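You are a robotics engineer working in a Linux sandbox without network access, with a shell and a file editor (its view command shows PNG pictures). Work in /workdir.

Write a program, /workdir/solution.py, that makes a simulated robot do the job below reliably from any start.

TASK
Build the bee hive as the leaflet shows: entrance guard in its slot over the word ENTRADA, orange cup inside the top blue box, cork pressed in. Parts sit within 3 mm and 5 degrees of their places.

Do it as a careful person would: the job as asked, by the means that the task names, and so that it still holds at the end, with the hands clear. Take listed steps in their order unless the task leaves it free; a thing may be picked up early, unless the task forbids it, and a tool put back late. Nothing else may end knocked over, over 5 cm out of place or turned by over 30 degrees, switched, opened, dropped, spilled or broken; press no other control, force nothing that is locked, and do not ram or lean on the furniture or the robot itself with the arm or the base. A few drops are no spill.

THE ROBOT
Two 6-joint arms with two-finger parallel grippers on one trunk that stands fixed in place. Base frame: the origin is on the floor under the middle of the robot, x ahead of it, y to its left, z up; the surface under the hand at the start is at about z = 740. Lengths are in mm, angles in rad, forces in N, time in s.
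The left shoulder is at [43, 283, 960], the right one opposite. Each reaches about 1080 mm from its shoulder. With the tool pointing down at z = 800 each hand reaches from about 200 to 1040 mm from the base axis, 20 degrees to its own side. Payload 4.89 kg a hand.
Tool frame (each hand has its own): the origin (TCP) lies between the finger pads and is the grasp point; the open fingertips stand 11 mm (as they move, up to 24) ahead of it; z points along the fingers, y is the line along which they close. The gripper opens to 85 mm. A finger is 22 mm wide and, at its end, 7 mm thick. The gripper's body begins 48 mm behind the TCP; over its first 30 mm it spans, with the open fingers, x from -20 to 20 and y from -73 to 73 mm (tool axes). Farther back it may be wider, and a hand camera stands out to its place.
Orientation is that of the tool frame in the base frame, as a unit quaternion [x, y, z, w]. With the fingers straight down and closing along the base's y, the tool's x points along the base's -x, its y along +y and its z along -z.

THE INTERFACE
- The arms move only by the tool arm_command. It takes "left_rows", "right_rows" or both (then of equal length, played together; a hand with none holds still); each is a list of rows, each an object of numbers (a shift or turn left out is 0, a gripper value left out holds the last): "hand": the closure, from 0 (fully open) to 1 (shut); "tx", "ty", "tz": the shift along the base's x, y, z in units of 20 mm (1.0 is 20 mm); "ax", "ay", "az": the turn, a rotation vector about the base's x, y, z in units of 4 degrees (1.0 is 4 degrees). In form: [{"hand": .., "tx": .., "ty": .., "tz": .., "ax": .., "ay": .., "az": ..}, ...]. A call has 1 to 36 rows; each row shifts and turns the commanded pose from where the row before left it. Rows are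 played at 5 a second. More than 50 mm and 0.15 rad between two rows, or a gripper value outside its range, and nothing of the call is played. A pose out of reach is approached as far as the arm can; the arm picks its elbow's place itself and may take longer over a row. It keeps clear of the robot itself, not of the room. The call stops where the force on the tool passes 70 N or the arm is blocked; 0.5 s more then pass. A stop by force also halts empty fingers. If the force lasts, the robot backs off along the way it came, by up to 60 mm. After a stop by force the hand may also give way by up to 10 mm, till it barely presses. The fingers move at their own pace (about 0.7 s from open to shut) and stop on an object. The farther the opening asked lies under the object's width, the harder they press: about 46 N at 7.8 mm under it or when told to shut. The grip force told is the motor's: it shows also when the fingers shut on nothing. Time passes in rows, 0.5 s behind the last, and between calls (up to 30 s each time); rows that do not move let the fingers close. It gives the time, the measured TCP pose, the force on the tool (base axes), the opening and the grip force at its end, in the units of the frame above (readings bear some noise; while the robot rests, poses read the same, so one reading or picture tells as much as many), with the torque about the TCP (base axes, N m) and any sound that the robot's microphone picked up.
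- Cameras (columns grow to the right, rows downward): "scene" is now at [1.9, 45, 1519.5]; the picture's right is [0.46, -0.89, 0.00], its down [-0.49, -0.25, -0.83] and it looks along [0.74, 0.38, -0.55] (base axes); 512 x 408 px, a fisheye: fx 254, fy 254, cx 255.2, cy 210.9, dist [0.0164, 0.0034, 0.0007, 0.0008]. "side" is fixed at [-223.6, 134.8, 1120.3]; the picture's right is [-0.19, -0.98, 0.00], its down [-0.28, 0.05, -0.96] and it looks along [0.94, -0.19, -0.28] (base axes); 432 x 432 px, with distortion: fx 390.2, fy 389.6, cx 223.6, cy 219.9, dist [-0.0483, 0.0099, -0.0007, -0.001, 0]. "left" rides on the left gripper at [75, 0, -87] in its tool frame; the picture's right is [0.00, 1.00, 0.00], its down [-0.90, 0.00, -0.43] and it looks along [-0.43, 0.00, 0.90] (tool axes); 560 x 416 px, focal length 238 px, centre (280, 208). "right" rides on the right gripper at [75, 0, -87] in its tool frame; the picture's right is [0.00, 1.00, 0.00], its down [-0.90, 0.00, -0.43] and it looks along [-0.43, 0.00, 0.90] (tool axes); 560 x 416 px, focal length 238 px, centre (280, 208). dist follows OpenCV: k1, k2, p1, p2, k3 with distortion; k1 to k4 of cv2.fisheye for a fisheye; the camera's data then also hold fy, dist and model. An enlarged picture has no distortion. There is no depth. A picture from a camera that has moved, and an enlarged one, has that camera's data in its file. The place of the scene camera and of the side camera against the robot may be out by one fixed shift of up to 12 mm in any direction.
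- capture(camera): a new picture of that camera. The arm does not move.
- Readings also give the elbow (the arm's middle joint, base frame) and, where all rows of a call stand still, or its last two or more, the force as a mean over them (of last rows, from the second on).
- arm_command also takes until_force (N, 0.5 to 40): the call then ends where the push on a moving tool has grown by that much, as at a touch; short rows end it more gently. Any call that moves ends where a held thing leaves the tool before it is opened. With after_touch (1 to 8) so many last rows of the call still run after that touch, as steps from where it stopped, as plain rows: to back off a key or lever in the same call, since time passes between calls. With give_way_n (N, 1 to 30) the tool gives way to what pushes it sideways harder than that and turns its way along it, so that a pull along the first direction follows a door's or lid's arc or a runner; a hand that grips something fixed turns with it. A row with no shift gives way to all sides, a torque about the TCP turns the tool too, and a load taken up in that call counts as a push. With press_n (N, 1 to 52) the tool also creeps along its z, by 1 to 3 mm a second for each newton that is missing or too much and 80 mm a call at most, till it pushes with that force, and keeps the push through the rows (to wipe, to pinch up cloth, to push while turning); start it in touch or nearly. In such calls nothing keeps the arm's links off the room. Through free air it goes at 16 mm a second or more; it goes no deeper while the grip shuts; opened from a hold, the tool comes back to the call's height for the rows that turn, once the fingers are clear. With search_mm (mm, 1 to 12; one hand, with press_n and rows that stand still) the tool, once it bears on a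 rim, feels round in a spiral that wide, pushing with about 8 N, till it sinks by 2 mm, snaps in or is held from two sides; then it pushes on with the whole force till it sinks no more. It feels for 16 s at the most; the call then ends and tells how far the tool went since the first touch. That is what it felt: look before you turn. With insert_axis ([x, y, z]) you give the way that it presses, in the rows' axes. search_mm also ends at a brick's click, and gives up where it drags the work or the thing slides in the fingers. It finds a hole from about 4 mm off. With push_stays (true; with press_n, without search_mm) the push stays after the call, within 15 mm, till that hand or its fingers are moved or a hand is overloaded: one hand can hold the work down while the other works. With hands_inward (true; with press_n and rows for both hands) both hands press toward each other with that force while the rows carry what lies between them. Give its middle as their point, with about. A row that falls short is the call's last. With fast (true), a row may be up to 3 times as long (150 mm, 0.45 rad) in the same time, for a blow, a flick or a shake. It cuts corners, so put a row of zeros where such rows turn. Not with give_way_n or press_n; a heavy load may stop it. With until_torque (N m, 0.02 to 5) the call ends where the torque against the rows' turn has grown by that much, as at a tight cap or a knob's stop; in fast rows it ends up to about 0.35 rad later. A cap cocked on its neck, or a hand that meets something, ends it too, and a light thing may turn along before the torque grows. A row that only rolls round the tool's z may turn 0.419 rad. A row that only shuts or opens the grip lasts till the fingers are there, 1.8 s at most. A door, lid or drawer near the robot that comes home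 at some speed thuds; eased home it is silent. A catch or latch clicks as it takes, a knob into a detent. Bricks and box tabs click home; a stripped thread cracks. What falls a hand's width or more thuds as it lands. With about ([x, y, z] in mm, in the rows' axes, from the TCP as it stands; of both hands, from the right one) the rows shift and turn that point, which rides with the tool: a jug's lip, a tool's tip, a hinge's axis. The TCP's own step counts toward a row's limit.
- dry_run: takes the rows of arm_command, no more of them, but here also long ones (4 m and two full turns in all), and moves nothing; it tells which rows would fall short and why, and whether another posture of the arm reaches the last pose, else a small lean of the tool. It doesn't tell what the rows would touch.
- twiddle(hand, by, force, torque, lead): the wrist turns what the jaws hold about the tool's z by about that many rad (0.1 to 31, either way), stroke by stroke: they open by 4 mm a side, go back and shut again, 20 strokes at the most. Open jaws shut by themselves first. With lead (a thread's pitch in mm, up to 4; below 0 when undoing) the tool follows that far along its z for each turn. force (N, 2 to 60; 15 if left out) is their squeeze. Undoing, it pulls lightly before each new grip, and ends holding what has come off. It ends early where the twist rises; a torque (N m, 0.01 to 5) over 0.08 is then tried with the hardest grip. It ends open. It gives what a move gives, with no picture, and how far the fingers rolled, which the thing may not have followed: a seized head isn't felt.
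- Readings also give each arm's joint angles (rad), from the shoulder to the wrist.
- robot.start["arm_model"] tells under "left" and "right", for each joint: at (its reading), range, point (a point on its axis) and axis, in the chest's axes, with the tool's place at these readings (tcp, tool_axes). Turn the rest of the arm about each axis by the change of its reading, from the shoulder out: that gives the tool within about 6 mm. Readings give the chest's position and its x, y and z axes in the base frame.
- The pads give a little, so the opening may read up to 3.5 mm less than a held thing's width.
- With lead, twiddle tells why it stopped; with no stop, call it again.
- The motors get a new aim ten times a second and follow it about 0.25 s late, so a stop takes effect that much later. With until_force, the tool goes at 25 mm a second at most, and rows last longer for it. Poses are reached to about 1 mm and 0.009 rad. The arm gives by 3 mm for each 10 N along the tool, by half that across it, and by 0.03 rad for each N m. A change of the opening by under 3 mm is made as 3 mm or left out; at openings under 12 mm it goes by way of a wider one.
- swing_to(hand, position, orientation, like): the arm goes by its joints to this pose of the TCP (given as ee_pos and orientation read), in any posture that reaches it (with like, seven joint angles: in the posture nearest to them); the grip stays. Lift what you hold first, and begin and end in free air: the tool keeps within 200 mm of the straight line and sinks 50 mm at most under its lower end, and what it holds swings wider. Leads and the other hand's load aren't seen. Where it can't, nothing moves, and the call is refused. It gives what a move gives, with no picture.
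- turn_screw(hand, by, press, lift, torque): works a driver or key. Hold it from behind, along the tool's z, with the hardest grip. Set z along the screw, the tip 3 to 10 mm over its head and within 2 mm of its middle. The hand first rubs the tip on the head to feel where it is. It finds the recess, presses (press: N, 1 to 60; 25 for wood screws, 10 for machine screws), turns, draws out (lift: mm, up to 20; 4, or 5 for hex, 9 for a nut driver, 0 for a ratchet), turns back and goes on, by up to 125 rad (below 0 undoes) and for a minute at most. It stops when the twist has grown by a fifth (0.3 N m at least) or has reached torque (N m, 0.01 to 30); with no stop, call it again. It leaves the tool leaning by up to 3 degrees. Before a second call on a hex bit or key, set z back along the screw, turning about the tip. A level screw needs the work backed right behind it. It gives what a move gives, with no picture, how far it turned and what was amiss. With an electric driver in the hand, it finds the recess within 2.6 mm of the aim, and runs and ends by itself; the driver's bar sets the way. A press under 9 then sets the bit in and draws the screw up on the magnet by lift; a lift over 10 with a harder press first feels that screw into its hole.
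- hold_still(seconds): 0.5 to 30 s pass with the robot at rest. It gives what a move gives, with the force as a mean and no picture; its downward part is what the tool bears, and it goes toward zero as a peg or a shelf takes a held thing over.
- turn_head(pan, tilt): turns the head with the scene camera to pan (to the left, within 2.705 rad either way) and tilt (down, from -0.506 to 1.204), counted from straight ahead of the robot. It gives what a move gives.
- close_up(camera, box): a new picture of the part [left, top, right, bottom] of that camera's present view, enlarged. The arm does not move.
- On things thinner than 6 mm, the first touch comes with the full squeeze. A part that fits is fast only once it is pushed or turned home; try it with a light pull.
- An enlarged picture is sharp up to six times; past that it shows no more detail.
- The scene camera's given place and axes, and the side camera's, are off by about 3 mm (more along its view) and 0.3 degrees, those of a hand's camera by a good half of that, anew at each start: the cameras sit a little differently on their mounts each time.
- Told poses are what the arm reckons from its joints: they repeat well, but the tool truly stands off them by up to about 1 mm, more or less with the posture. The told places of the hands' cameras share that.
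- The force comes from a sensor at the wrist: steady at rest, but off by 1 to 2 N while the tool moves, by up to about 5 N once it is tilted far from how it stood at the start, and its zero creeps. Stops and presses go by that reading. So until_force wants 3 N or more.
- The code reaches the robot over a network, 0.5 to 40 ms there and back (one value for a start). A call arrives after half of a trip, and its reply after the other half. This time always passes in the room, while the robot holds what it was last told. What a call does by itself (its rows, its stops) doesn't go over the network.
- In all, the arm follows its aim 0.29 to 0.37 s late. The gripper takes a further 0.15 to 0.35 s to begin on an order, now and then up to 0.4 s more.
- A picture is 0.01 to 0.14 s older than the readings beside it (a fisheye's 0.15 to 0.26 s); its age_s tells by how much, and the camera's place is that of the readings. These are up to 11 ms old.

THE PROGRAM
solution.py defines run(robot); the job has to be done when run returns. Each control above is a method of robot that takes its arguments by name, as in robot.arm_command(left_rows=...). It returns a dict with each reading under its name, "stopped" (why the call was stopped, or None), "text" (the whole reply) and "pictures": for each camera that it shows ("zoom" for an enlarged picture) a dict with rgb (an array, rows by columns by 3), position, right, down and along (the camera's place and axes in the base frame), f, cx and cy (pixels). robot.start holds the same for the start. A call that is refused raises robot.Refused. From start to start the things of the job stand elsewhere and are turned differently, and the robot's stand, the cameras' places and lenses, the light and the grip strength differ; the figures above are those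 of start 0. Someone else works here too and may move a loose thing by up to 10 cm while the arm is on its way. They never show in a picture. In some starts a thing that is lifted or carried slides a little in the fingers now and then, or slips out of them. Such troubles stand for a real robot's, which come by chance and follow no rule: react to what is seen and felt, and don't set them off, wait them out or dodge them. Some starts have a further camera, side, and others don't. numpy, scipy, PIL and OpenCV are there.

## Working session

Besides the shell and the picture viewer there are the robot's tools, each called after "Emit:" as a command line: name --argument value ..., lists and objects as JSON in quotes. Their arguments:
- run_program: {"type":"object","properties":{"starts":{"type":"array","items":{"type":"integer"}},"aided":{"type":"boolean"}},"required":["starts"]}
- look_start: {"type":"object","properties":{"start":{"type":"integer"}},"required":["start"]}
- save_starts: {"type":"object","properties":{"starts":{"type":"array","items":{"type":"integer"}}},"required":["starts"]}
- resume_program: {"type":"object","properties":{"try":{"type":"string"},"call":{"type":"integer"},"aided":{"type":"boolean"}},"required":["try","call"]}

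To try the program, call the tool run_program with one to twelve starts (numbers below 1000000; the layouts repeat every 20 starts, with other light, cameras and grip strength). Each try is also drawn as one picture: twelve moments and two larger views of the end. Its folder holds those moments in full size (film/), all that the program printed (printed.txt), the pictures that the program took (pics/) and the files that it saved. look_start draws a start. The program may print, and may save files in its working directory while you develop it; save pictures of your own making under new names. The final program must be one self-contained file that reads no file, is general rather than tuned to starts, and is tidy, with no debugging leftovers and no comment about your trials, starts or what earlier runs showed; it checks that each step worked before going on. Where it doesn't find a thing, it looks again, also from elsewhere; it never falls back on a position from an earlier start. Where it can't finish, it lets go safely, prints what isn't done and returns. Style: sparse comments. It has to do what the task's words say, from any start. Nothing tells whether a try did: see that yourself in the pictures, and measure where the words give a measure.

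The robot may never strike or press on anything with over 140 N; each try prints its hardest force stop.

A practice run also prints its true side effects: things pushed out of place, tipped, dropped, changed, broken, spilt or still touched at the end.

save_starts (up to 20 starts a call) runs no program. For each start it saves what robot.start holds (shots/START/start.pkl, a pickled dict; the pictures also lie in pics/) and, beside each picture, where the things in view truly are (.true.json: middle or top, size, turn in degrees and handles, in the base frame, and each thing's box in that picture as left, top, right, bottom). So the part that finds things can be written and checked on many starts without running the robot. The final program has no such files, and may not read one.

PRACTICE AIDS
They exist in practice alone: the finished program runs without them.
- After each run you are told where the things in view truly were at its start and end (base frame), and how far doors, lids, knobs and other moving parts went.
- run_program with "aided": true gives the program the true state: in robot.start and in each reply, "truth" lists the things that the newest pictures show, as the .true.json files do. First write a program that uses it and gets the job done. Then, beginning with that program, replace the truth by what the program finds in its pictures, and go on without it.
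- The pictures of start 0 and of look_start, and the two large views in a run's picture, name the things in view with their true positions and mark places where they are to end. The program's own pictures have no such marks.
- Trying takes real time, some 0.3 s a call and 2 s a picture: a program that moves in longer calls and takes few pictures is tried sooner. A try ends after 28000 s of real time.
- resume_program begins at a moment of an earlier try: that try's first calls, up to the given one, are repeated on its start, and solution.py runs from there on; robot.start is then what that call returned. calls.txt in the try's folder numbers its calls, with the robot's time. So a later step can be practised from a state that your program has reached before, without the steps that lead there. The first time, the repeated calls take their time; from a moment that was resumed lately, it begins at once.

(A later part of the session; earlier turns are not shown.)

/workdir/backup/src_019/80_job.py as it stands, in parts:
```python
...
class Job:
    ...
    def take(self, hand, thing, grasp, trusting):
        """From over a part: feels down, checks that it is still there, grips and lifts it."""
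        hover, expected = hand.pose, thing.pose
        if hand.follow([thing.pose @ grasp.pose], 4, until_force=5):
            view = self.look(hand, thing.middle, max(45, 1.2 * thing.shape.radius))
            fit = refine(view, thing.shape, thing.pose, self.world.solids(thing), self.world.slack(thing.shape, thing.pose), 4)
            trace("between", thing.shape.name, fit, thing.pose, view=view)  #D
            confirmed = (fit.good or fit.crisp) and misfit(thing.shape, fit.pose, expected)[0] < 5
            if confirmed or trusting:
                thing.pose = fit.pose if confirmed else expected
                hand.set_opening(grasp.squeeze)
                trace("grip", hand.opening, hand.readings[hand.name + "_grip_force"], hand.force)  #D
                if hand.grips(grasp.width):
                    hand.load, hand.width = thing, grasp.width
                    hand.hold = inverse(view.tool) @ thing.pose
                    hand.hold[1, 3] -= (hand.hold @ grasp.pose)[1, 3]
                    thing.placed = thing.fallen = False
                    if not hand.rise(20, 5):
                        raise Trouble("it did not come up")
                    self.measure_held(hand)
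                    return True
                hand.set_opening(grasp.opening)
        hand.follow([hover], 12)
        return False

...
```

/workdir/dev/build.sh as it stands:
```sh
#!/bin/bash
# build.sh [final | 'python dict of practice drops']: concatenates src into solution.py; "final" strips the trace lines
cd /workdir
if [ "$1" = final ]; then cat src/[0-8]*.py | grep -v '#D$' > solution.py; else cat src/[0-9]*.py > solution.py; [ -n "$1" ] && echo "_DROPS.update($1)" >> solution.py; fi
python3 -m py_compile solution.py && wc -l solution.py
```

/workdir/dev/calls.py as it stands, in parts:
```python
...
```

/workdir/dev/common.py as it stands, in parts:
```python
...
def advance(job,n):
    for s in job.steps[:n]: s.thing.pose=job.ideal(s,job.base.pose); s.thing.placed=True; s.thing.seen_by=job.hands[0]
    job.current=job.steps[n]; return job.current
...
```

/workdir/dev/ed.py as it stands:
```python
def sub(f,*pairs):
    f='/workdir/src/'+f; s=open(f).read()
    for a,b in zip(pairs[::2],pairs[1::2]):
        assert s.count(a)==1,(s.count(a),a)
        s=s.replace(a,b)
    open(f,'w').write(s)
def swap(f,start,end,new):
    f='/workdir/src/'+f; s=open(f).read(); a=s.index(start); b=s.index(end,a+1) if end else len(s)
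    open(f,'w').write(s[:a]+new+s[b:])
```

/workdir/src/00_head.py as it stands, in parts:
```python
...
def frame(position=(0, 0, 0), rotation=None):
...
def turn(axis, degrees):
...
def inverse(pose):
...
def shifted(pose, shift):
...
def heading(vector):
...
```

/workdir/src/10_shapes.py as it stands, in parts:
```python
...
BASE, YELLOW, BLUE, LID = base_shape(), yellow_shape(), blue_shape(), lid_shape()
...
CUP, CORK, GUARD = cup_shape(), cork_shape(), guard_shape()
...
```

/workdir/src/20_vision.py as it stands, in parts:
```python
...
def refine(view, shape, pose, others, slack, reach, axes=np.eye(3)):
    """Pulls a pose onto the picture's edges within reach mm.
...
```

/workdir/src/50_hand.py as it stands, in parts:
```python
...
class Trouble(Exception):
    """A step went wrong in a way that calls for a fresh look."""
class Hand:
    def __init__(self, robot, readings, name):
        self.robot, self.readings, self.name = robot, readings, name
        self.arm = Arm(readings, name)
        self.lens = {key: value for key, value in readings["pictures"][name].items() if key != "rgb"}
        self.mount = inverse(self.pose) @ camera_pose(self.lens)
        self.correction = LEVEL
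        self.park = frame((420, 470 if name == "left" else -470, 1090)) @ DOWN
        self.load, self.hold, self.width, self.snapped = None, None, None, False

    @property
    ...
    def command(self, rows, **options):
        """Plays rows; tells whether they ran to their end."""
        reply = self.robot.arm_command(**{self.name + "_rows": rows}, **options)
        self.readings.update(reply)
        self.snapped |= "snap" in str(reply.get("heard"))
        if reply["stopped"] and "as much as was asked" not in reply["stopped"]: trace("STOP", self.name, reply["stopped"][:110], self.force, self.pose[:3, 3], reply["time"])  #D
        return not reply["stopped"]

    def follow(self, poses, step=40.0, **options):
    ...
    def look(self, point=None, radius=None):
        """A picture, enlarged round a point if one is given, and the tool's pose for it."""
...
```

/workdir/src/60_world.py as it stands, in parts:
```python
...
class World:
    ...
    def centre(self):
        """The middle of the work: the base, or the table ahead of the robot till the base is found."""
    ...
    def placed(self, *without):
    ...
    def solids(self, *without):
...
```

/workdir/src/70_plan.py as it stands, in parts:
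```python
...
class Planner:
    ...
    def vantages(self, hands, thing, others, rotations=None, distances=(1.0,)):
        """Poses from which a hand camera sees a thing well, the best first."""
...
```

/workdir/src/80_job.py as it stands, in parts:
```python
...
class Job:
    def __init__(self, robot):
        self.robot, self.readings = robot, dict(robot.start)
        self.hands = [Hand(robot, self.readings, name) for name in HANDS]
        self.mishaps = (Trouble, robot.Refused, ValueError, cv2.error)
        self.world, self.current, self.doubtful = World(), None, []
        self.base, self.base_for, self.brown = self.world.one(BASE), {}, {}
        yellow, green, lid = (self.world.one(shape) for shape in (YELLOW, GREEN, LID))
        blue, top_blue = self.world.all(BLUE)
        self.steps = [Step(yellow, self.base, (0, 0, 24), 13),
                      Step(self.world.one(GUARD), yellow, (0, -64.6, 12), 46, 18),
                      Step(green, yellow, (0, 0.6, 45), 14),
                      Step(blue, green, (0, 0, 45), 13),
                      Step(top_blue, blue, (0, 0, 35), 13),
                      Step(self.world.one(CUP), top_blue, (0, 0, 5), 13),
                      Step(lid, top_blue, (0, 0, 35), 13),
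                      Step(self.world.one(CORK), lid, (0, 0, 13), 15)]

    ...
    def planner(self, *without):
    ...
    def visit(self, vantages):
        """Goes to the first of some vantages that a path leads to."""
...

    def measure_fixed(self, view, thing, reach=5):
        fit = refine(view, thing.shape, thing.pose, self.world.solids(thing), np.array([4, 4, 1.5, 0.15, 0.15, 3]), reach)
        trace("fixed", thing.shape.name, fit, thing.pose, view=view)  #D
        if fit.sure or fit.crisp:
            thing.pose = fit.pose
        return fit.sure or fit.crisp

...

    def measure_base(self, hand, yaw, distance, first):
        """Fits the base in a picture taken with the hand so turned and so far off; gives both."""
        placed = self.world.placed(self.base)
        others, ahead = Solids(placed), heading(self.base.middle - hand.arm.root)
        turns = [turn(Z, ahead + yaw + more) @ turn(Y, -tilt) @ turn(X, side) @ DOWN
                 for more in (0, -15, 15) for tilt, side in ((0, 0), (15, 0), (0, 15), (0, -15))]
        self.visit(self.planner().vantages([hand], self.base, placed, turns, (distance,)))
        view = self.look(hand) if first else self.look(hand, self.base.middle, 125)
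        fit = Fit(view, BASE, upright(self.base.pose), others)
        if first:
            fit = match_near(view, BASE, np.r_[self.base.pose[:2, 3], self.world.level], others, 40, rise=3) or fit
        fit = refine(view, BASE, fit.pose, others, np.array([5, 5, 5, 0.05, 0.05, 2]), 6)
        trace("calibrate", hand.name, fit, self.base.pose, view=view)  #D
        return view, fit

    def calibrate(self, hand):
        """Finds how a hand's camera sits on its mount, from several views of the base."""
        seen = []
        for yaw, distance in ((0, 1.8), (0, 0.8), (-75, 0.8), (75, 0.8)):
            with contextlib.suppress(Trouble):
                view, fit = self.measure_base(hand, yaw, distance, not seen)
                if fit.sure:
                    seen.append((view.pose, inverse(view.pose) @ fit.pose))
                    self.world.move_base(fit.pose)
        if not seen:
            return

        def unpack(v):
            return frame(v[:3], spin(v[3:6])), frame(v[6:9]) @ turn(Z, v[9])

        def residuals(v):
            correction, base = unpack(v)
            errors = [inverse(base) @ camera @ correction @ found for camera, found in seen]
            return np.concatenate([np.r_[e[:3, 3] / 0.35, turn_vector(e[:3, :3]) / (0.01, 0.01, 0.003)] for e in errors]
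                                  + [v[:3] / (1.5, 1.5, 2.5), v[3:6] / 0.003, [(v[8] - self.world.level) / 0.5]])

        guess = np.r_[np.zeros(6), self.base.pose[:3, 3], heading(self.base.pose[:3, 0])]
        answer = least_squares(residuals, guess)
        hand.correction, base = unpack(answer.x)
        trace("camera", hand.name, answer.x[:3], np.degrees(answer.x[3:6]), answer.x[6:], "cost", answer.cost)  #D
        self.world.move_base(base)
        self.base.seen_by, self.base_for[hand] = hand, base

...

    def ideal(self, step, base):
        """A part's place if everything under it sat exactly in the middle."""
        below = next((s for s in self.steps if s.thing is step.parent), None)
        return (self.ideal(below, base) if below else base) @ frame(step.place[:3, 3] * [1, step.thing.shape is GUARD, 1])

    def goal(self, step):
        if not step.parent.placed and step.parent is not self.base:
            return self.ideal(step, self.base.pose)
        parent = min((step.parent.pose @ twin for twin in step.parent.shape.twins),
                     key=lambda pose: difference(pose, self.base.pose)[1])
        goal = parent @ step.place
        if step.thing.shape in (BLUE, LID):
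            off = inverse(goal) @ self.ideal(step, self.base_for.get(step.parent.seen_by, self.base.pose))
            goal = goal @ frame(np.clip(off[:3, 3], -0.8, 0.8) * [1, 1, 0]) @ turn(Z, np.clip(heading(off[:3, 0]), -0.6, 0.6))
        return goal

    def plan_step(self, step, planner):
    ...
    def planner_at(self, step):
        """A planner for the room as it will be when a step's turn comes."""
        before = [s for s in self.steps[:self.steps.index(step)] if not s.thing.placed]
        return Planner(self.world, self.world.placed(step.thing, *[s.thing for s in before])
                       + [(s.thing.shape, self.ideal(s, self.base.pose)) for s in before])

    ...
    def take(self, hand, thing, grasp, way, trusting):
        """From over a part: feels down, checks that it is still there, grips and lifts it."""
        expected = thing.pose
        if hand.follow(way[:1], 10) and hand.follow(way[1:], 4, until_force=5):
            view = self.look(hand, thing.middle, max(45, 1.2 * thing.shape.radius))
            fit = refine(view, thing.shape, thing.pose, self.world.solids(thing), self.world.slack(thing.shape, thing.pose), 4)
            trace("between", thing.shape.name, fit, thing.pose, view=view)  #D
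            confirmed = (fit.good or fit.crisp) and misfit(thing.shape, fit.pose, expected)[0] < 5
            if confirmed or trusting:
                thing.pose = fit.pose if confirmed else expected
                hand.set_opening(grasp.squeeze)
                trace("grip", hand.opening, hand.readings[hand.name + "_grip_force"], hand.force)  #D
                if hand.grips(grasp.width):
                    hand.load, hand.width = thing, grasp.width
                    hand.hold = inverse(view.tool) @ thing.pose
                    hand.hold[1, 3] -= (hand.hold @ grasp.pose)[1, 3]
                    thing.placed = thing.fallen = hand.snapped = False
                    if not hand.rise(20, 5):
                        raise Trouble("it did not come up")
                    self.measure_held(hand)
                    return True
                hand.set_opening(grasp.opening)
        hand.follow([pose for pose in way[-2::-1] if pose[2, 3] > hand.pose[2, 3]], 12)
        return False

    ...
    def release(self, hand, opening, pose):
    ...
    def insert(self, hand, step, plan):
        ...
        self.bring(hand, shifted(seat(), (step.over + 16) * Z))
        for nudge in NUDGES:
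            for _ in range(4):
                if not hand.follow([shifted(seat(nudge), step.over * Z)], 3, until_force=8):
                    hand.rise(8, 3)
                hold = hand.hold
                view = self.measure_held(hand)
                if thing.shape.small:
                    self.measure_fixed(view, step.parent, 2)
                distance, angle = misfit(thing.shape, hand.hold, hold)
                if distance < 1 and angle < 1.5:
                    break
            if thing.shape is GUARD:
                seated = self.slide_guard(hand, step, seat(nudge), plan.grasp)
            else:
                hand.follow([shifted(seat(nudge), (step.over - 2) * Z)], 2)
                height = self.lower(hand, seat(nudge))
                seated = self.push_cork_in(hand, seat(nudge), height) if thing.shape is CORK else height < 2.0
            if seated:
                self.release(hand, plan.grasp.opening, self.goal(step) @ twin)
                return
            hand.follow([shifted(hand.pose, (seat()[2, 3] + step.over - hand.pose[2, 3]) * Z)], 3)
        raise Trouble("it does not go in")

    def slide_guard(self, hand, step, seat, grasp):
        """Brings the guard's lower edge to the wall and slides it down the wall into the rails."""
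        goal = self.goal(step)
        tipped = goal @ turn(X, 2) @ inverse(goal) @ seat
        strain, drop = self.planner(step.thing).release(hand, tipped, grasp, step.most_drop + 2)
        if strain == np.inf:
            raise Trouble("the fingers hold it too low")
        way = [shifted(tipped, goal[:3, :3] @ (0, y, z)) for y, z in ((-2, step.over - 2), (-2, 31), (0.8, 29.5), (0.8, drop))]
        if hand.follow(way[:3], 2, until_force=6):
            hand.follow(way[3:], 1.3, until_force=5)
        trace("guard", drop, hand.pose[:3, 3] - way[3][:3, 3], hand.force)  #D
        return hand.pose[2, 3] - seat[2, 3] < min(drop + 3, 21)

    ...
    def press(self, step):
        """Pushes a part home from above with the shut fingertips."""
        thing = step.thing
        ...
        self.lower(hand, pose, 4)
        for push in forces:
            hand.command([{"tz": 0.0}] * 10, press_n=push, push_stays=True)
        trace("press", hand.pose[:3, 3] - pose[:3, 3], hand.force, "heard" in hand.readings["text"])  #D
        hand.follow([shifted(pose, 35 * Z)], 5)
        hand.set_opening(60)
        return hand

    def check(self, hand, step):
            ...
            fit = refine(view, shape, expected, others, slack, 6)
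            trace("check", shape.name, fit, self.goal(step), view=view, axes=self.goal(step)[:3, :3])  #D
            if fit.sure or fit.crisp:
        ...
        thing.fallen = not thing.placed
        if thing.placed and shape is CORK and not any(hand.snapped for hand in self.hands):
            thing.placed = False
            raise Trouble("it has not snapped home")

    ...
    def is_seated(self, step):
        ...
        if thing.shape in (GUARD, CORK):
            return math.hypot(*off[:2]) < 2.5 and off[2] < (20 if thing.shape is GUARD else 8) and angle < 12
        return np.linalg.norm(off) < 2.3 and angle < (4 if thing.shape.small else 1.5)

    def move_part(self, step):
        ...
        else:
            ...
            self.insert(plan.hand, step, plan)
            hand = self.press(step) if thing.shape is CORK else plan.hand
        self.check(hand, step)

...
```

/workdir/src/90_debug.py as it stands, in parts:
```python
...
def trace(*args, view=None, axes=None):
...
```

```bash
cd /workdir && cat runs/0{18,19,2}*/trace.txt | grep " fixed " | sed -E 's/.*fixed ([a-z ]+) \[\[.* e([0-9.]+) c([0-9.]+) s([0-9.]+).*/\2 \4 \3 \1/' | sort -n | head -24 | tr '\n' ';'
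cat > /tmp/e4.py <<'EOF'
exec(open('/workdir/dev/ed.py').read())
swap('80_job.py','    def measure_fixed(self','    def measure_base(self',
'''    def measure_fixed(self, view, thing, reach):
        """Takes a better measure of a part of the hive; one that is plainly not there has to be set again."""
        slack = np.array([4, 4, 1.5, 0.15, 0.15, 3])
        fit = refine(view, thing.shape, thing.pose, self.world.solids(thing), slack, reach)
        trace("fixed", thing.shape.name, fit, thing.pose, view=view)  #D
        if fit.sure or fit.crisp:
            thing.pose = fit.pose
        elif fit.in_sight > 0.45 and fit.edge < 0.55:
            thing.placed, thing.lost, thing.fallen = False, True, True
            raise Trouble(f"the {thing.shape.name} is not where it was")

    def measure_parent(self, step, plan):
        """Measures what takes a part with the hand that will bring it, held much as it will be then."""
        hand, parent = plan.hand, step.parent
        turns = [plan.goal @ plan.grasp.pose @ turn(X, a) @ turn(Y, b)
                 for a, b in itertools.product((0, -18, 18), repeat=2)]
        self.visit(self.planner().vantages([hand], parent, self.world.placed(parent), turns, (0.6, 0.9)))
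        self.measure_fixed(self.look(hand, parent.middle, 115), parent, 8)
        parent.seen_by = hand

''')
sub('80_job.py',
'''        goal = parent @ step.place
        if step.thing.shape in (BLUE, LID):
            off = inverse(goal) @ self.ideal(step, self.base_for.get(step.parent.seen_by, self.base.pose))
            goal = goal @ frame(np.clip(off[:3, 3], -0.8, 0.8) * [1, 1, 0]) @ turn(Z, np.clip(heading(off[:3, 0]), -0.6, 0.6))
        return goal
''','''        return parent @ step.place
''',
'''    def ideal(self, step, base):
''','''    def ideal(self, step):
''',
'''        return (self.ideal(below, base) if below else base) @ frame(step.place[:3, 3] * [1, step.thing.shape is GUARD, 1])
''','''        place = frame(step.place[:3, 3] * [1, step.thing.shape is GUARD, 1])
        return (self.ideal(below) if below else self.base.pose) @ place
''',
'''            return self.ideal(step, self.base.pose)
''','''            return self.ideal(step)
''',
'''self.ideal(s, self.base.pose)''','''self.ideal(s)''',
'''self.base.seen_by, self.base_for[hand] = hand, base''','''self.base.seen_by, self.axis_for[hand] = hand, base[:3, 3]''',
'''self.base, self.base_for, self.brown''','''self.base, self.axis_for, self.brown''',
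'''                    thing.placed = thing.fallen = hand.snapped = False
''','''                    thing.placed = thing.fallen = False
                    if thing.shape is CORK:
                        self.readings["snapped"] = False
''',
'''            if seated:
                self.release(hand, plan.grasp.opening, self.goal(step) @ twin)
''','''            if seated:
                if thing.shape not in (GUARD, CORK):
                    self.centre(hand, step)
                self.release(hand, plan.grasp.opening, self.goal(step) @ twin)
''',
'''    def slide_guard(self''','''    def centre(self, hand, step):
        """Uses the play of a seated part to bring it towards the hive's axis."""
        place = self.goal(step)[:3, 3]
        aim = place + np.clip(self.axis_for.get(hand, place) - place, -1.0, 1.0)
        for _ in range(3):
            miss = (aim - (hand.pose @ hand.hold)[:3, 3]) * [1, 1, 0]
            trace("centre", miss, aim - place, hand.force)  #D
            if np.linalg.norm(miss) < 0.35:
                break
            hand.follow([shifted(hand.pose, miss)])

    def slide_guard(self''',
'''        for push in forces:
            hand.command([{"tz": 0.0}] * 10, press_n=push, push_stays=True)
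''','''        for push in forces:
            if not self.readings["snapped"]:
                hand.command([{"tz": 0.0}] * 10, press_n=push, push_stays=True)
        hand.command([{"tz": 0.0}] * 8, press_n=4)
''',
'''            trace("check", shape.name''','''            if small:
                self.measure_fixed(view, step.parent, 4)
            trace("check", shape.name''',
'''        if thing.placed and shape is CORK and not any(hand.snapped for hand in self.hands):
''','''        if thing.placed and shape is CORK and not self.readings["snapped"]:
''',
'''math.hypot(*off[:2]) < 2.5 and''','''math.hypot(*off[:2]) < 5 and''',
'''            hand = self.press(step) if thing.shape is CORK else plan.hand
''','''            hand = self.press(step) if thing.shape is CORK and not self.readings["snapped"] else plan.hand
''',
'''self.robot, self.readings = robot, dict(robot.start)''','''self.robot, self.readings = robot, dict(robot.start, snapped=False)''')
sub('50_hand.py','''        self.load, self.hold, self.width, self.snapped = None, None, None, False
''','''        self.load = self.hold = self.width = None
''','''        self.snapped |= "snap"''','''        self.readings["snapped"] |= "snap"''')
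sub('../dev/common.py','job.ideal(s,job.base.pose)','job.ideal(s)')
EOF
python3 /tmp/e4.py && dev/build.sh && python3 dev/p1.py 3
```

```text
0.11 0.60 0.89 lid;0.12 0.57 0.91 lid;0.13 0.54 0.86 lid;0.76 0.62 0.96 lid;0.77 0.62 0.97 lid;0.78 0.62 0.95 lid;0.78 0.63 0.95 lid;0.79 0.61 0.95 lid;0.79 0.63 0.97 lid;0.80 0.62 0.94 lid;0.80 0.63 0.95 lid;0.81 0.64 0.89 lid;0.82 0.63 0.90 lid;0.82 0.63 0.93 lid;0.82 0.99 0.96 lid;0.83 0.48 0.77 yellow box;0.83 0.48 0.91 yellow box;0.83 0.52 0.94 lid;0.83 0.62 0.92 lid;0.84 0.45 0.86 yellow box;0.84 0.47 0.93 yellow box;0.84 0.63 0.94 lid;0.84 0.63 0.95 lid;0.85 0.45 0.74 yellow box;2326 solution.py
[0, 1, 2, 3, 4, 5, 6, 7, 8, 9, 10, 11, 12, 13, 14, 15, 16, 17, 18, 19]
3 1s LA guard l c2.5 w40 lean28/10 | LA cup l c0.9 w36 lean0/0 | LA cork l c1.4 w24 lean0/0 | yel l c0.1 w17 lean0/0 | gre r c0.9 w17 lean0/0 | blu r c0.4 w17 lean0/0 | blu l c0.1 w17 lean0/0 | lid r c0.6 w16 lean10/10
```

```bash
cd /workdir && cat > /tmp/e5.py <<'EOF'
exec(open('/workdir/dev/ed.py').read())
sub('80_job.py',
'def measure_fixed(self, view, thing, reach):','def measure_fixed(self, hand, view, thing, reach):',
'''            thing.pose = fit.pose
        elif fit.in_sight > 0.45''','''            thing.pose, thing.seen_by = fit.pose, hand
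        elif fit.in_sight > 0.45''',
'''        self.measure_fixed(self.look(hand, parent.middle, 115), parent, 8)
        parent.seen_by = hand
''','''        self.measure_fixed(hand, self.look(hand, parent.middle, 115), parent, 8)
''',
'self.measure_fixed(view, step.parent, 2)','self.measure_fixed(hand, view, step.parent, 2)',
'self.measure_fixed(view, step.parent, 4)','self.measure_fixed(hand, view, step.parent, 4)')
EOF
python3 /tmp/e5.py && dev/build.sh
```

```text
2325 solution.py
```

Emit:
run_program --starts '[1006,1004,1007,1008,1009,1010,1011]'

```text
start 1006: the program ran to its end; ended at 448 s after 244 calls; force stops 0; side effects: none; picture: runs/025_start1006/film.png
truly, at the start (base frame, mm): entrance guard middle [606.0, 227.0, 753.0], turned -96.0 degrees; brood box middle [825.0, 81.0, 766.0], turned -79.0 degrees; upper brood box middle [800.0, -254.0, 766.0], turned -79.0 degrees; honey super middle [643.0, 69.0, 761.0], turned -95.0 degrees; honey super middle [606.0, -419.0, 761.0], turned 178.0 degrees; feeder cup middle [637.0, 304.0, 753.0], turned -61.0 degrees; hive lid middle [833.0, -428.0, 760.0], turned -171.0 degrees; vent cork middle [884.0, 222.0, 754.0], turned -120.0 degrees; parts block middle [785.0, 205.0, 748.0], turned -90.0 degrees; feeder bottle middle [780.0, -695.0, 822.0], turned -180.0 degrees; leaflet middle [1024.0, -90.0, 873.0], turned -90.0 degrees
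truly, at the end (base frame, mm): entrance guard middle [662.0, -91.0, 799.0], turned -90.0 degrees; brood box middle [731.0, -91.0, 791.0], turned -90.0 degrees; upper brood box middle [735.0, -90.0, 836.0], turned -90.0 degrees; honey super middle [735.0, -90.0, 876.0], turned -90.0 degrees; honey super middle [735.0, -90.0, 911.0], turned -90.0 degrees; feeder cup middle [736.0, -90.0, 908.0], turned -107.0 degrees; hive lid middle [736.0, -90.0, 945.0], turned -89.0 degrees; vent cork middle [736.0, -90.0, 951.0], turned -151.0 degrees
yellow box: in its place
guard: in its place
green box: in its place
blue box: in its place
blue box: in its place
cup: in its place
lid: in its place
cork: in its place

start 1004: the program ran to its end; ended at 468 s after 285 calls; force stops 0; side effects: none; picture: runs/025_start1004/film.png
truly, at the start (base frame, mm): entrance guard middle [781.0, 224.0, 753.0], turned 58.0 degrees; brood box middle [912.0, 34.0, 766.0], turned -91.0 degrees; upper brood box middle [907.0, -284.0, 766.0], turned 167.0 degrees; honey super middle [717.0, -1.0, 761.0], turned 10.0 degrees; honey super middle [734.0, -284.0, 761.0], turned -109.0 degrees; feeder cup middle [705.0, 152.0, 753.0], turned 66.0 degrees; hive lid middle [946.0, -482.0, 760.0], turned -26.0 degrees; vent cork middle [661.0, -167.0, 754.0], turned -6.0 degrees; feeder bottle middle [880.0, -745.0, 822.0], turned 180.0 degrees
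truly, at the end (base frame, mm): entrance guard middle [762.0, -141.0, 799.0], turned -90.0 degrees; brood box middle [831.0, -140.0, 791.0], turned -90.0 degrees; upper brood box middle [835.0, -141.0, 836.0], turned 90.0 degrees; honey super middle [835.0, -141.0, 911.0], turned 90.0 degrees; honey super middle [835.0, -141.0, 876.0], turned -90.0 degrees; feeder cup middle [835.0, -141.0, 908.0], turned 81.0 degrees; hive lid middle [835.0, -142.0, 945.0], turned 90.0 degrees; vent cork middle [835.0, -142.0, 951.0], turned 8.0 degrees
yellow box: in its place
guard: in its place
green box: in its place
blue box: in its place
blue box: in its place
cup: in its place
lid: in its place
cork: in its place

start 1007: the program ran to its end; ended at 473 s after 257 calls; force stops 0; side effects: none; picture: runs/025_start1007/film.png
truly, at the start (base frame, mm): entrance guard middle [690.0, 276.0, 753.0], turned 179.0 degrees; brood box middle [846.0, 162.0, 766.0], turned 59.0 degrees; upper brood box middle [857.0, -143.0, 766.0], turned 74.0 degrees; honey super middle [653.0, 159.0, 761.0], turned -25.0 degrees; honey super middle [674.0, -166.0, 761.0], turned -110.0 degrees; feeder cup middle [767.0, 391.0, 753.0], turned -86.0 degrees; hive lid middle [805.0, -363.0, 760.0], turned -115.0 degrees; vent cork middle [717.0, 317.0, 754.0], turned 123.0 degrees; feeder bottle middle [830.0, -595.0, 822.0], turned 180.0 degrees; parts block middle [835.0, 305.0, 748.0], turned -90.0 degrees
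truly, at the end (base frame, mm): entrance guard middle [712.0, 9.0, 799.0], turned -90.0 degrees; brood box middle [781.0, 10.0, 791.0], turned -90.0 degrees; upper brood box middle [785.0, 9.0, 836.0], turned 90.0 degrees; honey super middle [785.0, 9.0, 911.0], turned -90.0 degrees; honey super middle [784.0, 9.0, 876.0], turned 90.0 degrees; feeder cup middle [785.0, 10.0, 908.0], turned -153.0 degrees; hive lid middle [785.0, 10.0, 945.0], turned -90.0 degrees; vent cork middle [785.0, 10.0, 951.0], turned 93.0 degrees
yellow box: in its place
guard: in its place
green box: in its place
blue box: stopped on the way
blue box: in its place
blue box: in its place
cup: in its place
lid: in its place
cork: in its place

start 1008: the program ran to its end; ended at 430 s after 243 calls; force stops 0; side effects: none; picture: runs/025_start1008/film.png
truly, at the start (base frame, mm): entrance guard middle [997.0, 204.0, 753.0], turned -139.0 degrees; brood box middle [837.0, 168.0, 766.0], turned -95.0 degrees; upper brood box middle [817.0, -143.0, 766.0], turned -53.0 degrees; honey super middle [587.0, 131.0, 761.0], turned 6.0 degrees; honey super middle [640.0, -143.0, 761.0], turned -91.0 degrees; feeder cup middle [705.0, 395.0, 753.0], turned 8.0 degrees; hive lid middle [721.0, -340.0, 760.0], turned -44.0 degrees; vent cork middle [614.0, 258.0, 754.0], turned 141.0 degrees; feeder bottle middle [780.0, -595.0, 822.0], turned -180.0 degrees; parts block middle [785.0, 305.0, 748.0], turned -90.0 degrees; perch ring middle [655.0, -730.0, 747.0], turned -90.0 degrees
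truly, at the end (base frame, mm): entrance guard middle [663.0, 11.0, 799.0], turned -90.0 degrees; brood box middle [732.0, 10.0, 791.0], turned -90.0 degrees; upper brood box middle [735.0, 10.0, 836.0], turned -90.0 degrees; honey super middle [735.0, 11.0, 911.0], turned -90.0 degrees; honey super middle [735.0, 10.0, 876.0], turned -90.0 degrees; feeder cup middle [735.0, 11.0, 908.0], turned -53.0 degrees; hive lid middle [736.0, 11.0, 945.0], turned -90.0 degrees; vent cork middle [736.0, 11.0, 951.0], turned 113.0 degrees
yellow box: in its place
guard: in its place
green box: in its place
blue box: in its place
blue box: stopped on the way
blue box: in its place
cup: in its place
lid: in its place
cork: in its place

start 1009: the program ran to its end; ended at 460 s after 247 calls; force stops 0; side effects: none; picture: runs/025_start1009/film.png
truly, at the start (base frame, mm): entrance guard middle [721.0, 325.0, 753.0], turned 34.0 degrees; brood box middle [774.0, 117.0, 766.0], turned -96.0 degrees; upper brood box middle [771.0, -212.0, 766.0], turned -91.0 degrees; honey super middle [585.0, 113.0, 761.0], turned -5.0 degrees; honey super middle [622.0, -201.0, 761.0], turned 85.0 degrees; feeder cup middle [647.0, 244.0, 753.0], turned 13.0 degrees; hive lid middle [705.0, -389.0, 760.0], turned -141.0 degrees; vent cork middle [777.0, 350.0, 754.0], turned -102.0 degrees; parts block middle [785.0, 255.0, 748.0], turned -90.0 degrees; feeder bottle middle [780.0, -645.0, 822.0], turned -180.0 degrees
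truly, at the end (base frame, mm): entrance guard middle [662.0, -40.0, 799.0], turned -90.0 degrees; brood box middle [731.0, -40.0, 791.0], turned -90.0 degrees; upper brood box middle [735.0, -40.0, 836.0], turned -90.0 degrees; honey super middle [736.0, -40.0, 911.0], turned 90.0 degrees; honey super middle [735.0, -40.0, 876.0], turned 90.0 degrees; feeder cup middle [735.0, -39.0, 908.0], turned -31.0 degrees; hive lid middle [735.0, -39.0, 945.0], turned -90.0 degrees; vent cork middle [735.0, -39.0, 951.0], turned -131.0 degrees
yellow box: in its place
guard: in its place
green box: in its place
blue box: in its place
blue box: in its place
cup: in its place
lid: in its place
cork: in its place

start 1010: the program ran to its end; ended at 482 s after 261 calls; force stops 0; side effects: none; picture: runs/025_start1010/film.png
truly, at the start (base frame, mm): entrance guard middle [858.0, -38.0, 753.0], turned 93.0 degrees; brood box middle [832.0, 129.0, 766.0], turned -94.0 degrees; upper brood box middle [777.0, -202.0, 766.0], turned -74.0 degrees; honey super middle [632.0, 171.0, 761.0], turned -68.0 degrees; honey super middle [598.0, -209.0, 761.0], turned 95.0 degrees; feeder cup middle [749.0, 347.0, 753.0], turned -96.0 degrees; hive lid middle [719.0, -386.0, 760.0], turned -47.0 degrees; vent cork middle [577.0, 299.0, 754.0], turned -114.0 degrees; parts block middle [785.0, 255.0, 748.0], turned -90.0 degrees; feeder bottle middle [780.0, -645.0, 822.0], turned -180.0 degrees
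truly, at the end (base frame, mm): entrance guard middle [662.0, -41.0, 799.0], turned -90.0 degrees; brood box middle [732.0, -40.0, 791.0], turned -90.0 degrees; upper brood box middle [736.0, -40.0, 836.0], turned -90.0 degrees; honey super middle [736.0, -40.0, 911.0], turned -90.0 degrees; honey super middle [736.0, -40.0, 876.0], turned 90.0 degrees; feeder cup middle [735.0, -41.0, 908.0], turned -142.0 degrees; hive lid middle [735.0, -41.0, 945.0], turned -90.0 degrees; vent cork middle [735.0, -41.0, 951.0], turned -144.0 degrees
yellow box: in its place
guard: in its place
green box: in its place
blue box: in its place
blue box: in its place
cup: in its place
lid: in its place
cork: in its place

start 1011: the program ran to its end; ended at 459 s after 253 calls; force stops 0; side effects: none; picture: runs/025_start1011/film.png
truly, at the start (base frame, mm): entrance guard middle [841.0, 47.0, 753.0], turned -6.0 degrees; brood box middle [843.0, 162.0, 766.0], turned 5.0 degrees; upper brood box middle [820.0, -124.0, 766.0], turned -146.0 degrees; honey super middle [644.0, 202.0, 761.0], turned -92.0 degrees; honey super middle [618.0, -123.0, 761.0], turned -132.0 degrees; feeder cup middle [632.0, 381.0, 753.0], turned -35.0 degrees; hive lid middle [667.0, -310.0, 760.0], turned -87.0 degrees; vent cork middle [583.0, 67.0, 754.0], turned -97.0 degrees; feeder bottle middle [780.0, -595.0, 822.0], turned 180.0 degrees; parts block middle [785.0, 305.0, 748.0], turned -90.0 degrees
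truly, at the end (base frame, mm): entrance guard middle [663.0, 9.0, 799.0], turned -90.0 degrees; brood box middle [732.0, 10.0, 791.0], turned -90.0 degrees; upper brood box middle [735.0, 10.0, 836.0], turned -90.0 degrees; honey super middle [736.0, 10.0, 911.0], turned -90.0 degrees; honey super middle [735.0, 10.0, 876.0], turned -90.0 degrees; feeder cup middle [736.0, 10.0, 908.0], turned -93.0 degrees; hive lid middle [736.0, 10.0, 945.0], turned -90.0 degrees; vent cork middle [736.0, 10.0, 951.0], turned -110.0 degrees
yellow box: in its place
guard: in its place
green box: in its place
blue box: in its place
blue box: in its place
cup: in its place
lid: in its place
cork: in its place
```

```bash
cd /workdir && cp -r src backup/src_025 && grep -h -E "centre" runs/025_start1004/trace.txt | cut -c1-120; python3 dev/snaps.py | tail -7; grep -h -A1 " press " runs/025_*/trace.txt | cut -c1-150 | head -16; python3 dev/calls.py 025_start1009 236 246
```

```text
c73 30s centre [0.55, 0.21, -0.0] [0.52, 0.07, -1.0] [-0.2, -0.2, 4.2]
c74 30s centre [-0.05, 0.21, -0.0] [0.52, 0.07, -1.0] [-1.7, -2.1, 7.2]
c116 33s centre [-0.87, -1.42, -0.0] [-0.95, -1.0, -1.0] [-1.0, -0.2, 1.4]
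c117 33s centre [0.32, 0.18, -0.0] [-0.95, -1.0, -1.0] [0.1, -0.5, 0.4]
c118 33s centre [-0.07, 0.68, -0.0] [-0.95, -1.0, -1.0] [0.1, 0.1, -0.8]
c149 34s centre [0.56, -0.29, -0.0] [0.17, -0.59, -1.0] [0.1, 0.1, 0.4]
c150 34s centre [-0.14, -0.0, -0.0] [0.17, -0.59, -1.0] [0.0, -0.2, 0.0]
c171 35s centre [-0.65, -1.15, -0.0] [-0.04, 0.03, -1.0] [0.0, -0.1, -0.1]
c172 35s centre [-0.15, -0.28, -0.0] [-0.04, 0.03, -1.0] [0.0, 1.2, -0.4]
c233 38s centre [-0.76, 0.71, -0.0] [-0.07, 1.0, -1.0] [-0.8, 0.1, 1.6]
c234 38s centre [0.24, 0.31, -0.0] [-0.07, 1.0, -1.0] [0.3, 0.3, 0.5]
c235 38s centre [0.24, 0.31, -0.0] [-0.07, 1.0, -1.0] [0.4, 0.3, 0.9]
c256 39s centre [0.38, 1.15, -0.0] [0.04, 1.0, -1.0] [0.6, 0.4, 1.8]
c257 39s centre [0.38, 0.65, -0.0] [0.04, 1.0, -1.0] [-0.1, -1.5, 1.3]
c258 39s centre [-0.22, -0.25, -0.0] [0.04, 1.0, -1.0] [-0.1, -1.6, 0.9]
025_start1004 25*:2.8/25
025_start1006 25*:1.0/24
025_start1007 25:3.9/24 20:1.9/20 36*:0.9/35
025_start1008 25*:0.7/26
025_start1009 25:3.5/24 20:1.7/21 36:1.2/35 46*:0.2/46
025_start1010 25:3.7/25 20:1.5/19 36:1.2/35 46*:0.1/46
025_start1011 25:1.1/25 20:1.9/20 36*:1.1/37
c253 34s press [0.35, 0.19, -1.63] [-0.1, -0.6, 4.3] False
c256 34s #99 fixed lid [[785.2, 9.6, 925.4] yaw 89.4 tilt 0.2 e0.78 c0.98 s0.72 m29] d[-0.1, -0.2, 0.1] w[0.0, 0.1, 0.1]
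--
c243 33s press [0.11, -0.11, -1.57] [0.6, -0.5, 5.2] False
c246 33s #90 fixed lid [[735.0, -37.7, 925.2] yaw 90.5 tilt 0.1 e0.86 c0.93 s0.70 m37] d[-0.4, 0.2, 0.3] w[0.1, 0.0, 0.1]
--
c257 42s press [-0.02, 0.01, -1.21] [-0.4, 0.3, 4.7] False
c260 42s #80 fixed lid [[734.7, -40.7, 924.5] yaw 89.8 tilt 0.1 e0.79 c0.98 s0.70 m30] d[-0.2, -0.3, 0.3] w[0.0, 0.1, -0.0]
--
c249 37s press [0.01, 0.57, -0.66] [-0.9, 0.4, 4.4] False
c252 37s #89 fixed lid [[734.8, 9.9, 924.9] yaw 89.7 tilt 0.2 e0.90 c0.94 s0.71 m44] d[-0.5, 0.8, 0.4] w[-0.1, 0.0, -0.1]
236 left 1 [0.2 0.  0.1]  {} t 433.1 [735.7, -38.0, 1019.8] [-0.1, -0.5, 0.2] [0.05, 0.04, 0.0] gap 39.2 None 
237 left 3 [0 0 0] 1.0 {} t 435.0 [735.8, -38.0, 1019.4] [0.3, -0.4, 0.5] [0.05, 0.08, -0.01] gap 0.0 None 
238 left 6 [ -0.4   0.1 -20.9]  {'until_force': 6} t 436.9 [735.6, -37.8, 998.1] [0.7, 0.1, 0.6] [-0.01, 0.13, 0.01] gap 0.0 None 
239 left 9 [ -0.2  -0.1 -11.6]  {'until_force': 4} t 439.4 [735.3, -37.7, 990.2] [0.6, 0.0, 2.0] [-0.01, 0.15, 0.03] gap 0.0 None stopped in row 9 (left hand): the force on the tool changed 
240 left 10 [0. 0. 0.]  {'press_n': 20, 'push_stays': True} t 442.1 [735.1, -37.7, 989.7] [1.6, -0.6, 20.8] [0.04, 0.14, 0.03] gap 0.0 None 
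241 left 10 [0. 0. 0.]  {'press_n': 36, 'push_stays': True} t 444.8 [735.2, -38.2, 989.2] [-0.5, 0.8, 34.6] [0.03, 0.15, 0.03] gap 0.0 None 
242 left 10 [0. 0. 0.]  {'press_n': 46, 'push_stays': True} t 447.5 [735.1, -37.9, 988.2] [-3.3, 2.1, 45.6] [0.17, 0.28, 0.02] gap 0.0 snap 
243 left 8 [0. 0. 0.]  {'press_n': 4} t 449.8 [735.5, -38.0, 988.9] [0.6, -0.5, 5.2] [0.07, 0.13, 0.03] gap 0.0 None 
244 left 8 [-0.1  0.1 36.6]  {} t 452.1 [735.0, -37.7, 1024.4] [0.3, 0.0, 0.9] [0.0, 0.09, -0.01] gap 0.0 None 
245 left 3 [0 0 0] 0.2941176470588235 {} t 454.0 [735.1, -37.7, 1024.3] [0.1, 0.1, 0.7] [0.0, 0.06, -0.01] gap 60.3 None 
246 close_up
```

View /workdir/runs/025_start1006/film.png

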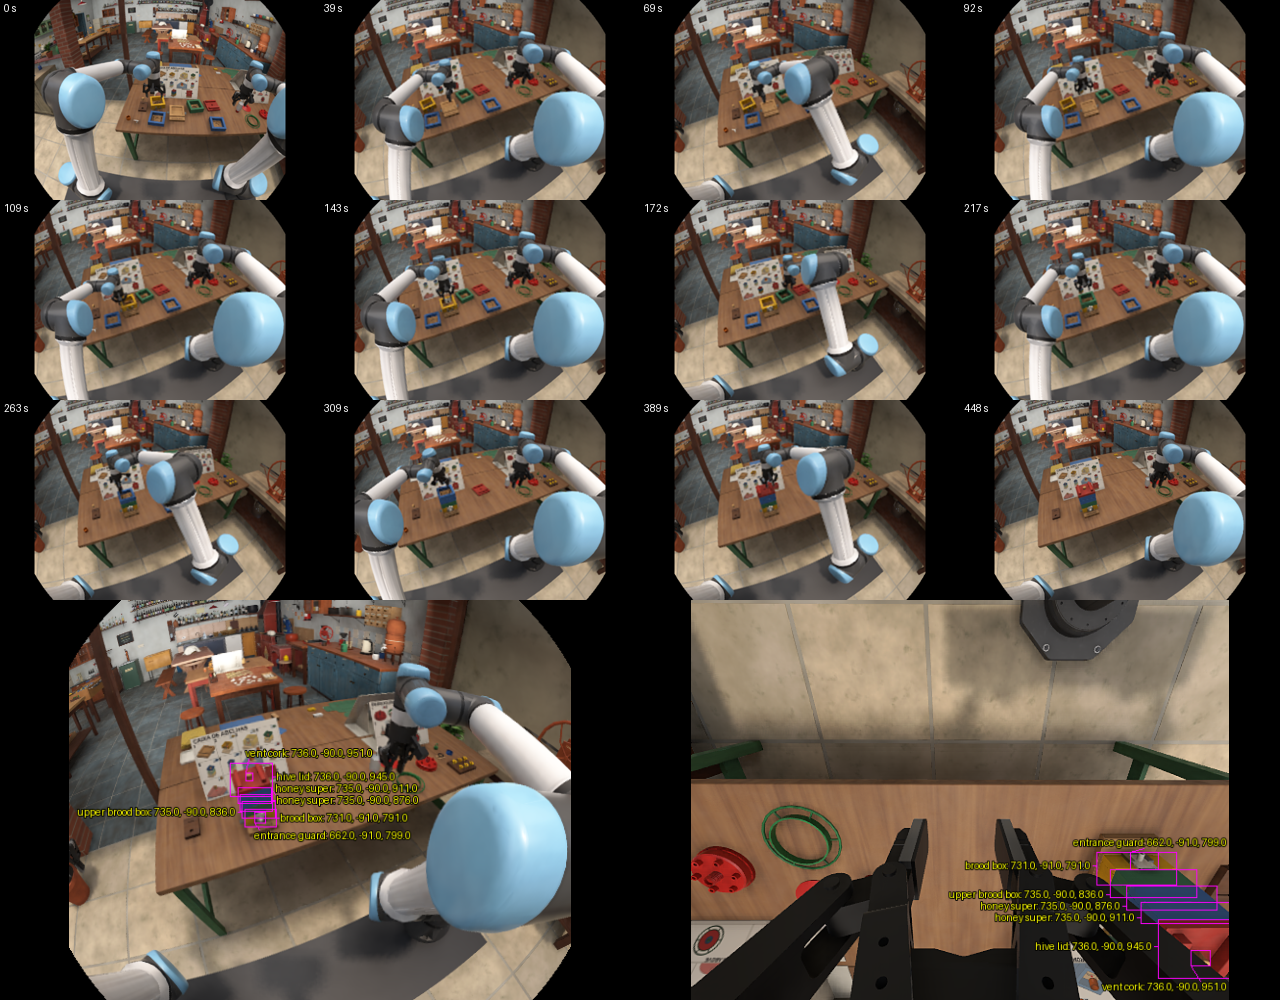

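```bash
cd /workdir && ls && ls backup | tail -5 && cat dev/build.sh && wc -l src/*.py
```

```text
__pycache__
backup
dev
pics
runs
shots
solution.py
src
start0
view
src_019
src_020
src_021b
src_025
#!/bin/bash
# build.sh [final | 'python dict of practice drops']: concatenates src into solution.py; "final" strips the trace lines
cd /workdir
if [ "$1" = final ]; then cat src/[0-8]*.py | grep -v '#D$' > solution.py; else cat src/[0-9]*.py > solution.py; [ -n "$1" ] && echo "_DROPS.update($1)" >> solution.py; fi
python3 -m py_compile solution.py && wc -l solution.py
    81 src/00_head.py
   360 src/10_shapes.py
   394 src/20_vision.py
    89 src/40_arm.py
    87 src/50_hand.py
   102 src/60_world.py
   343 src/70_plan.py
   726 src/80_job.py
   143 src/90_debug.py
  2325 total
```

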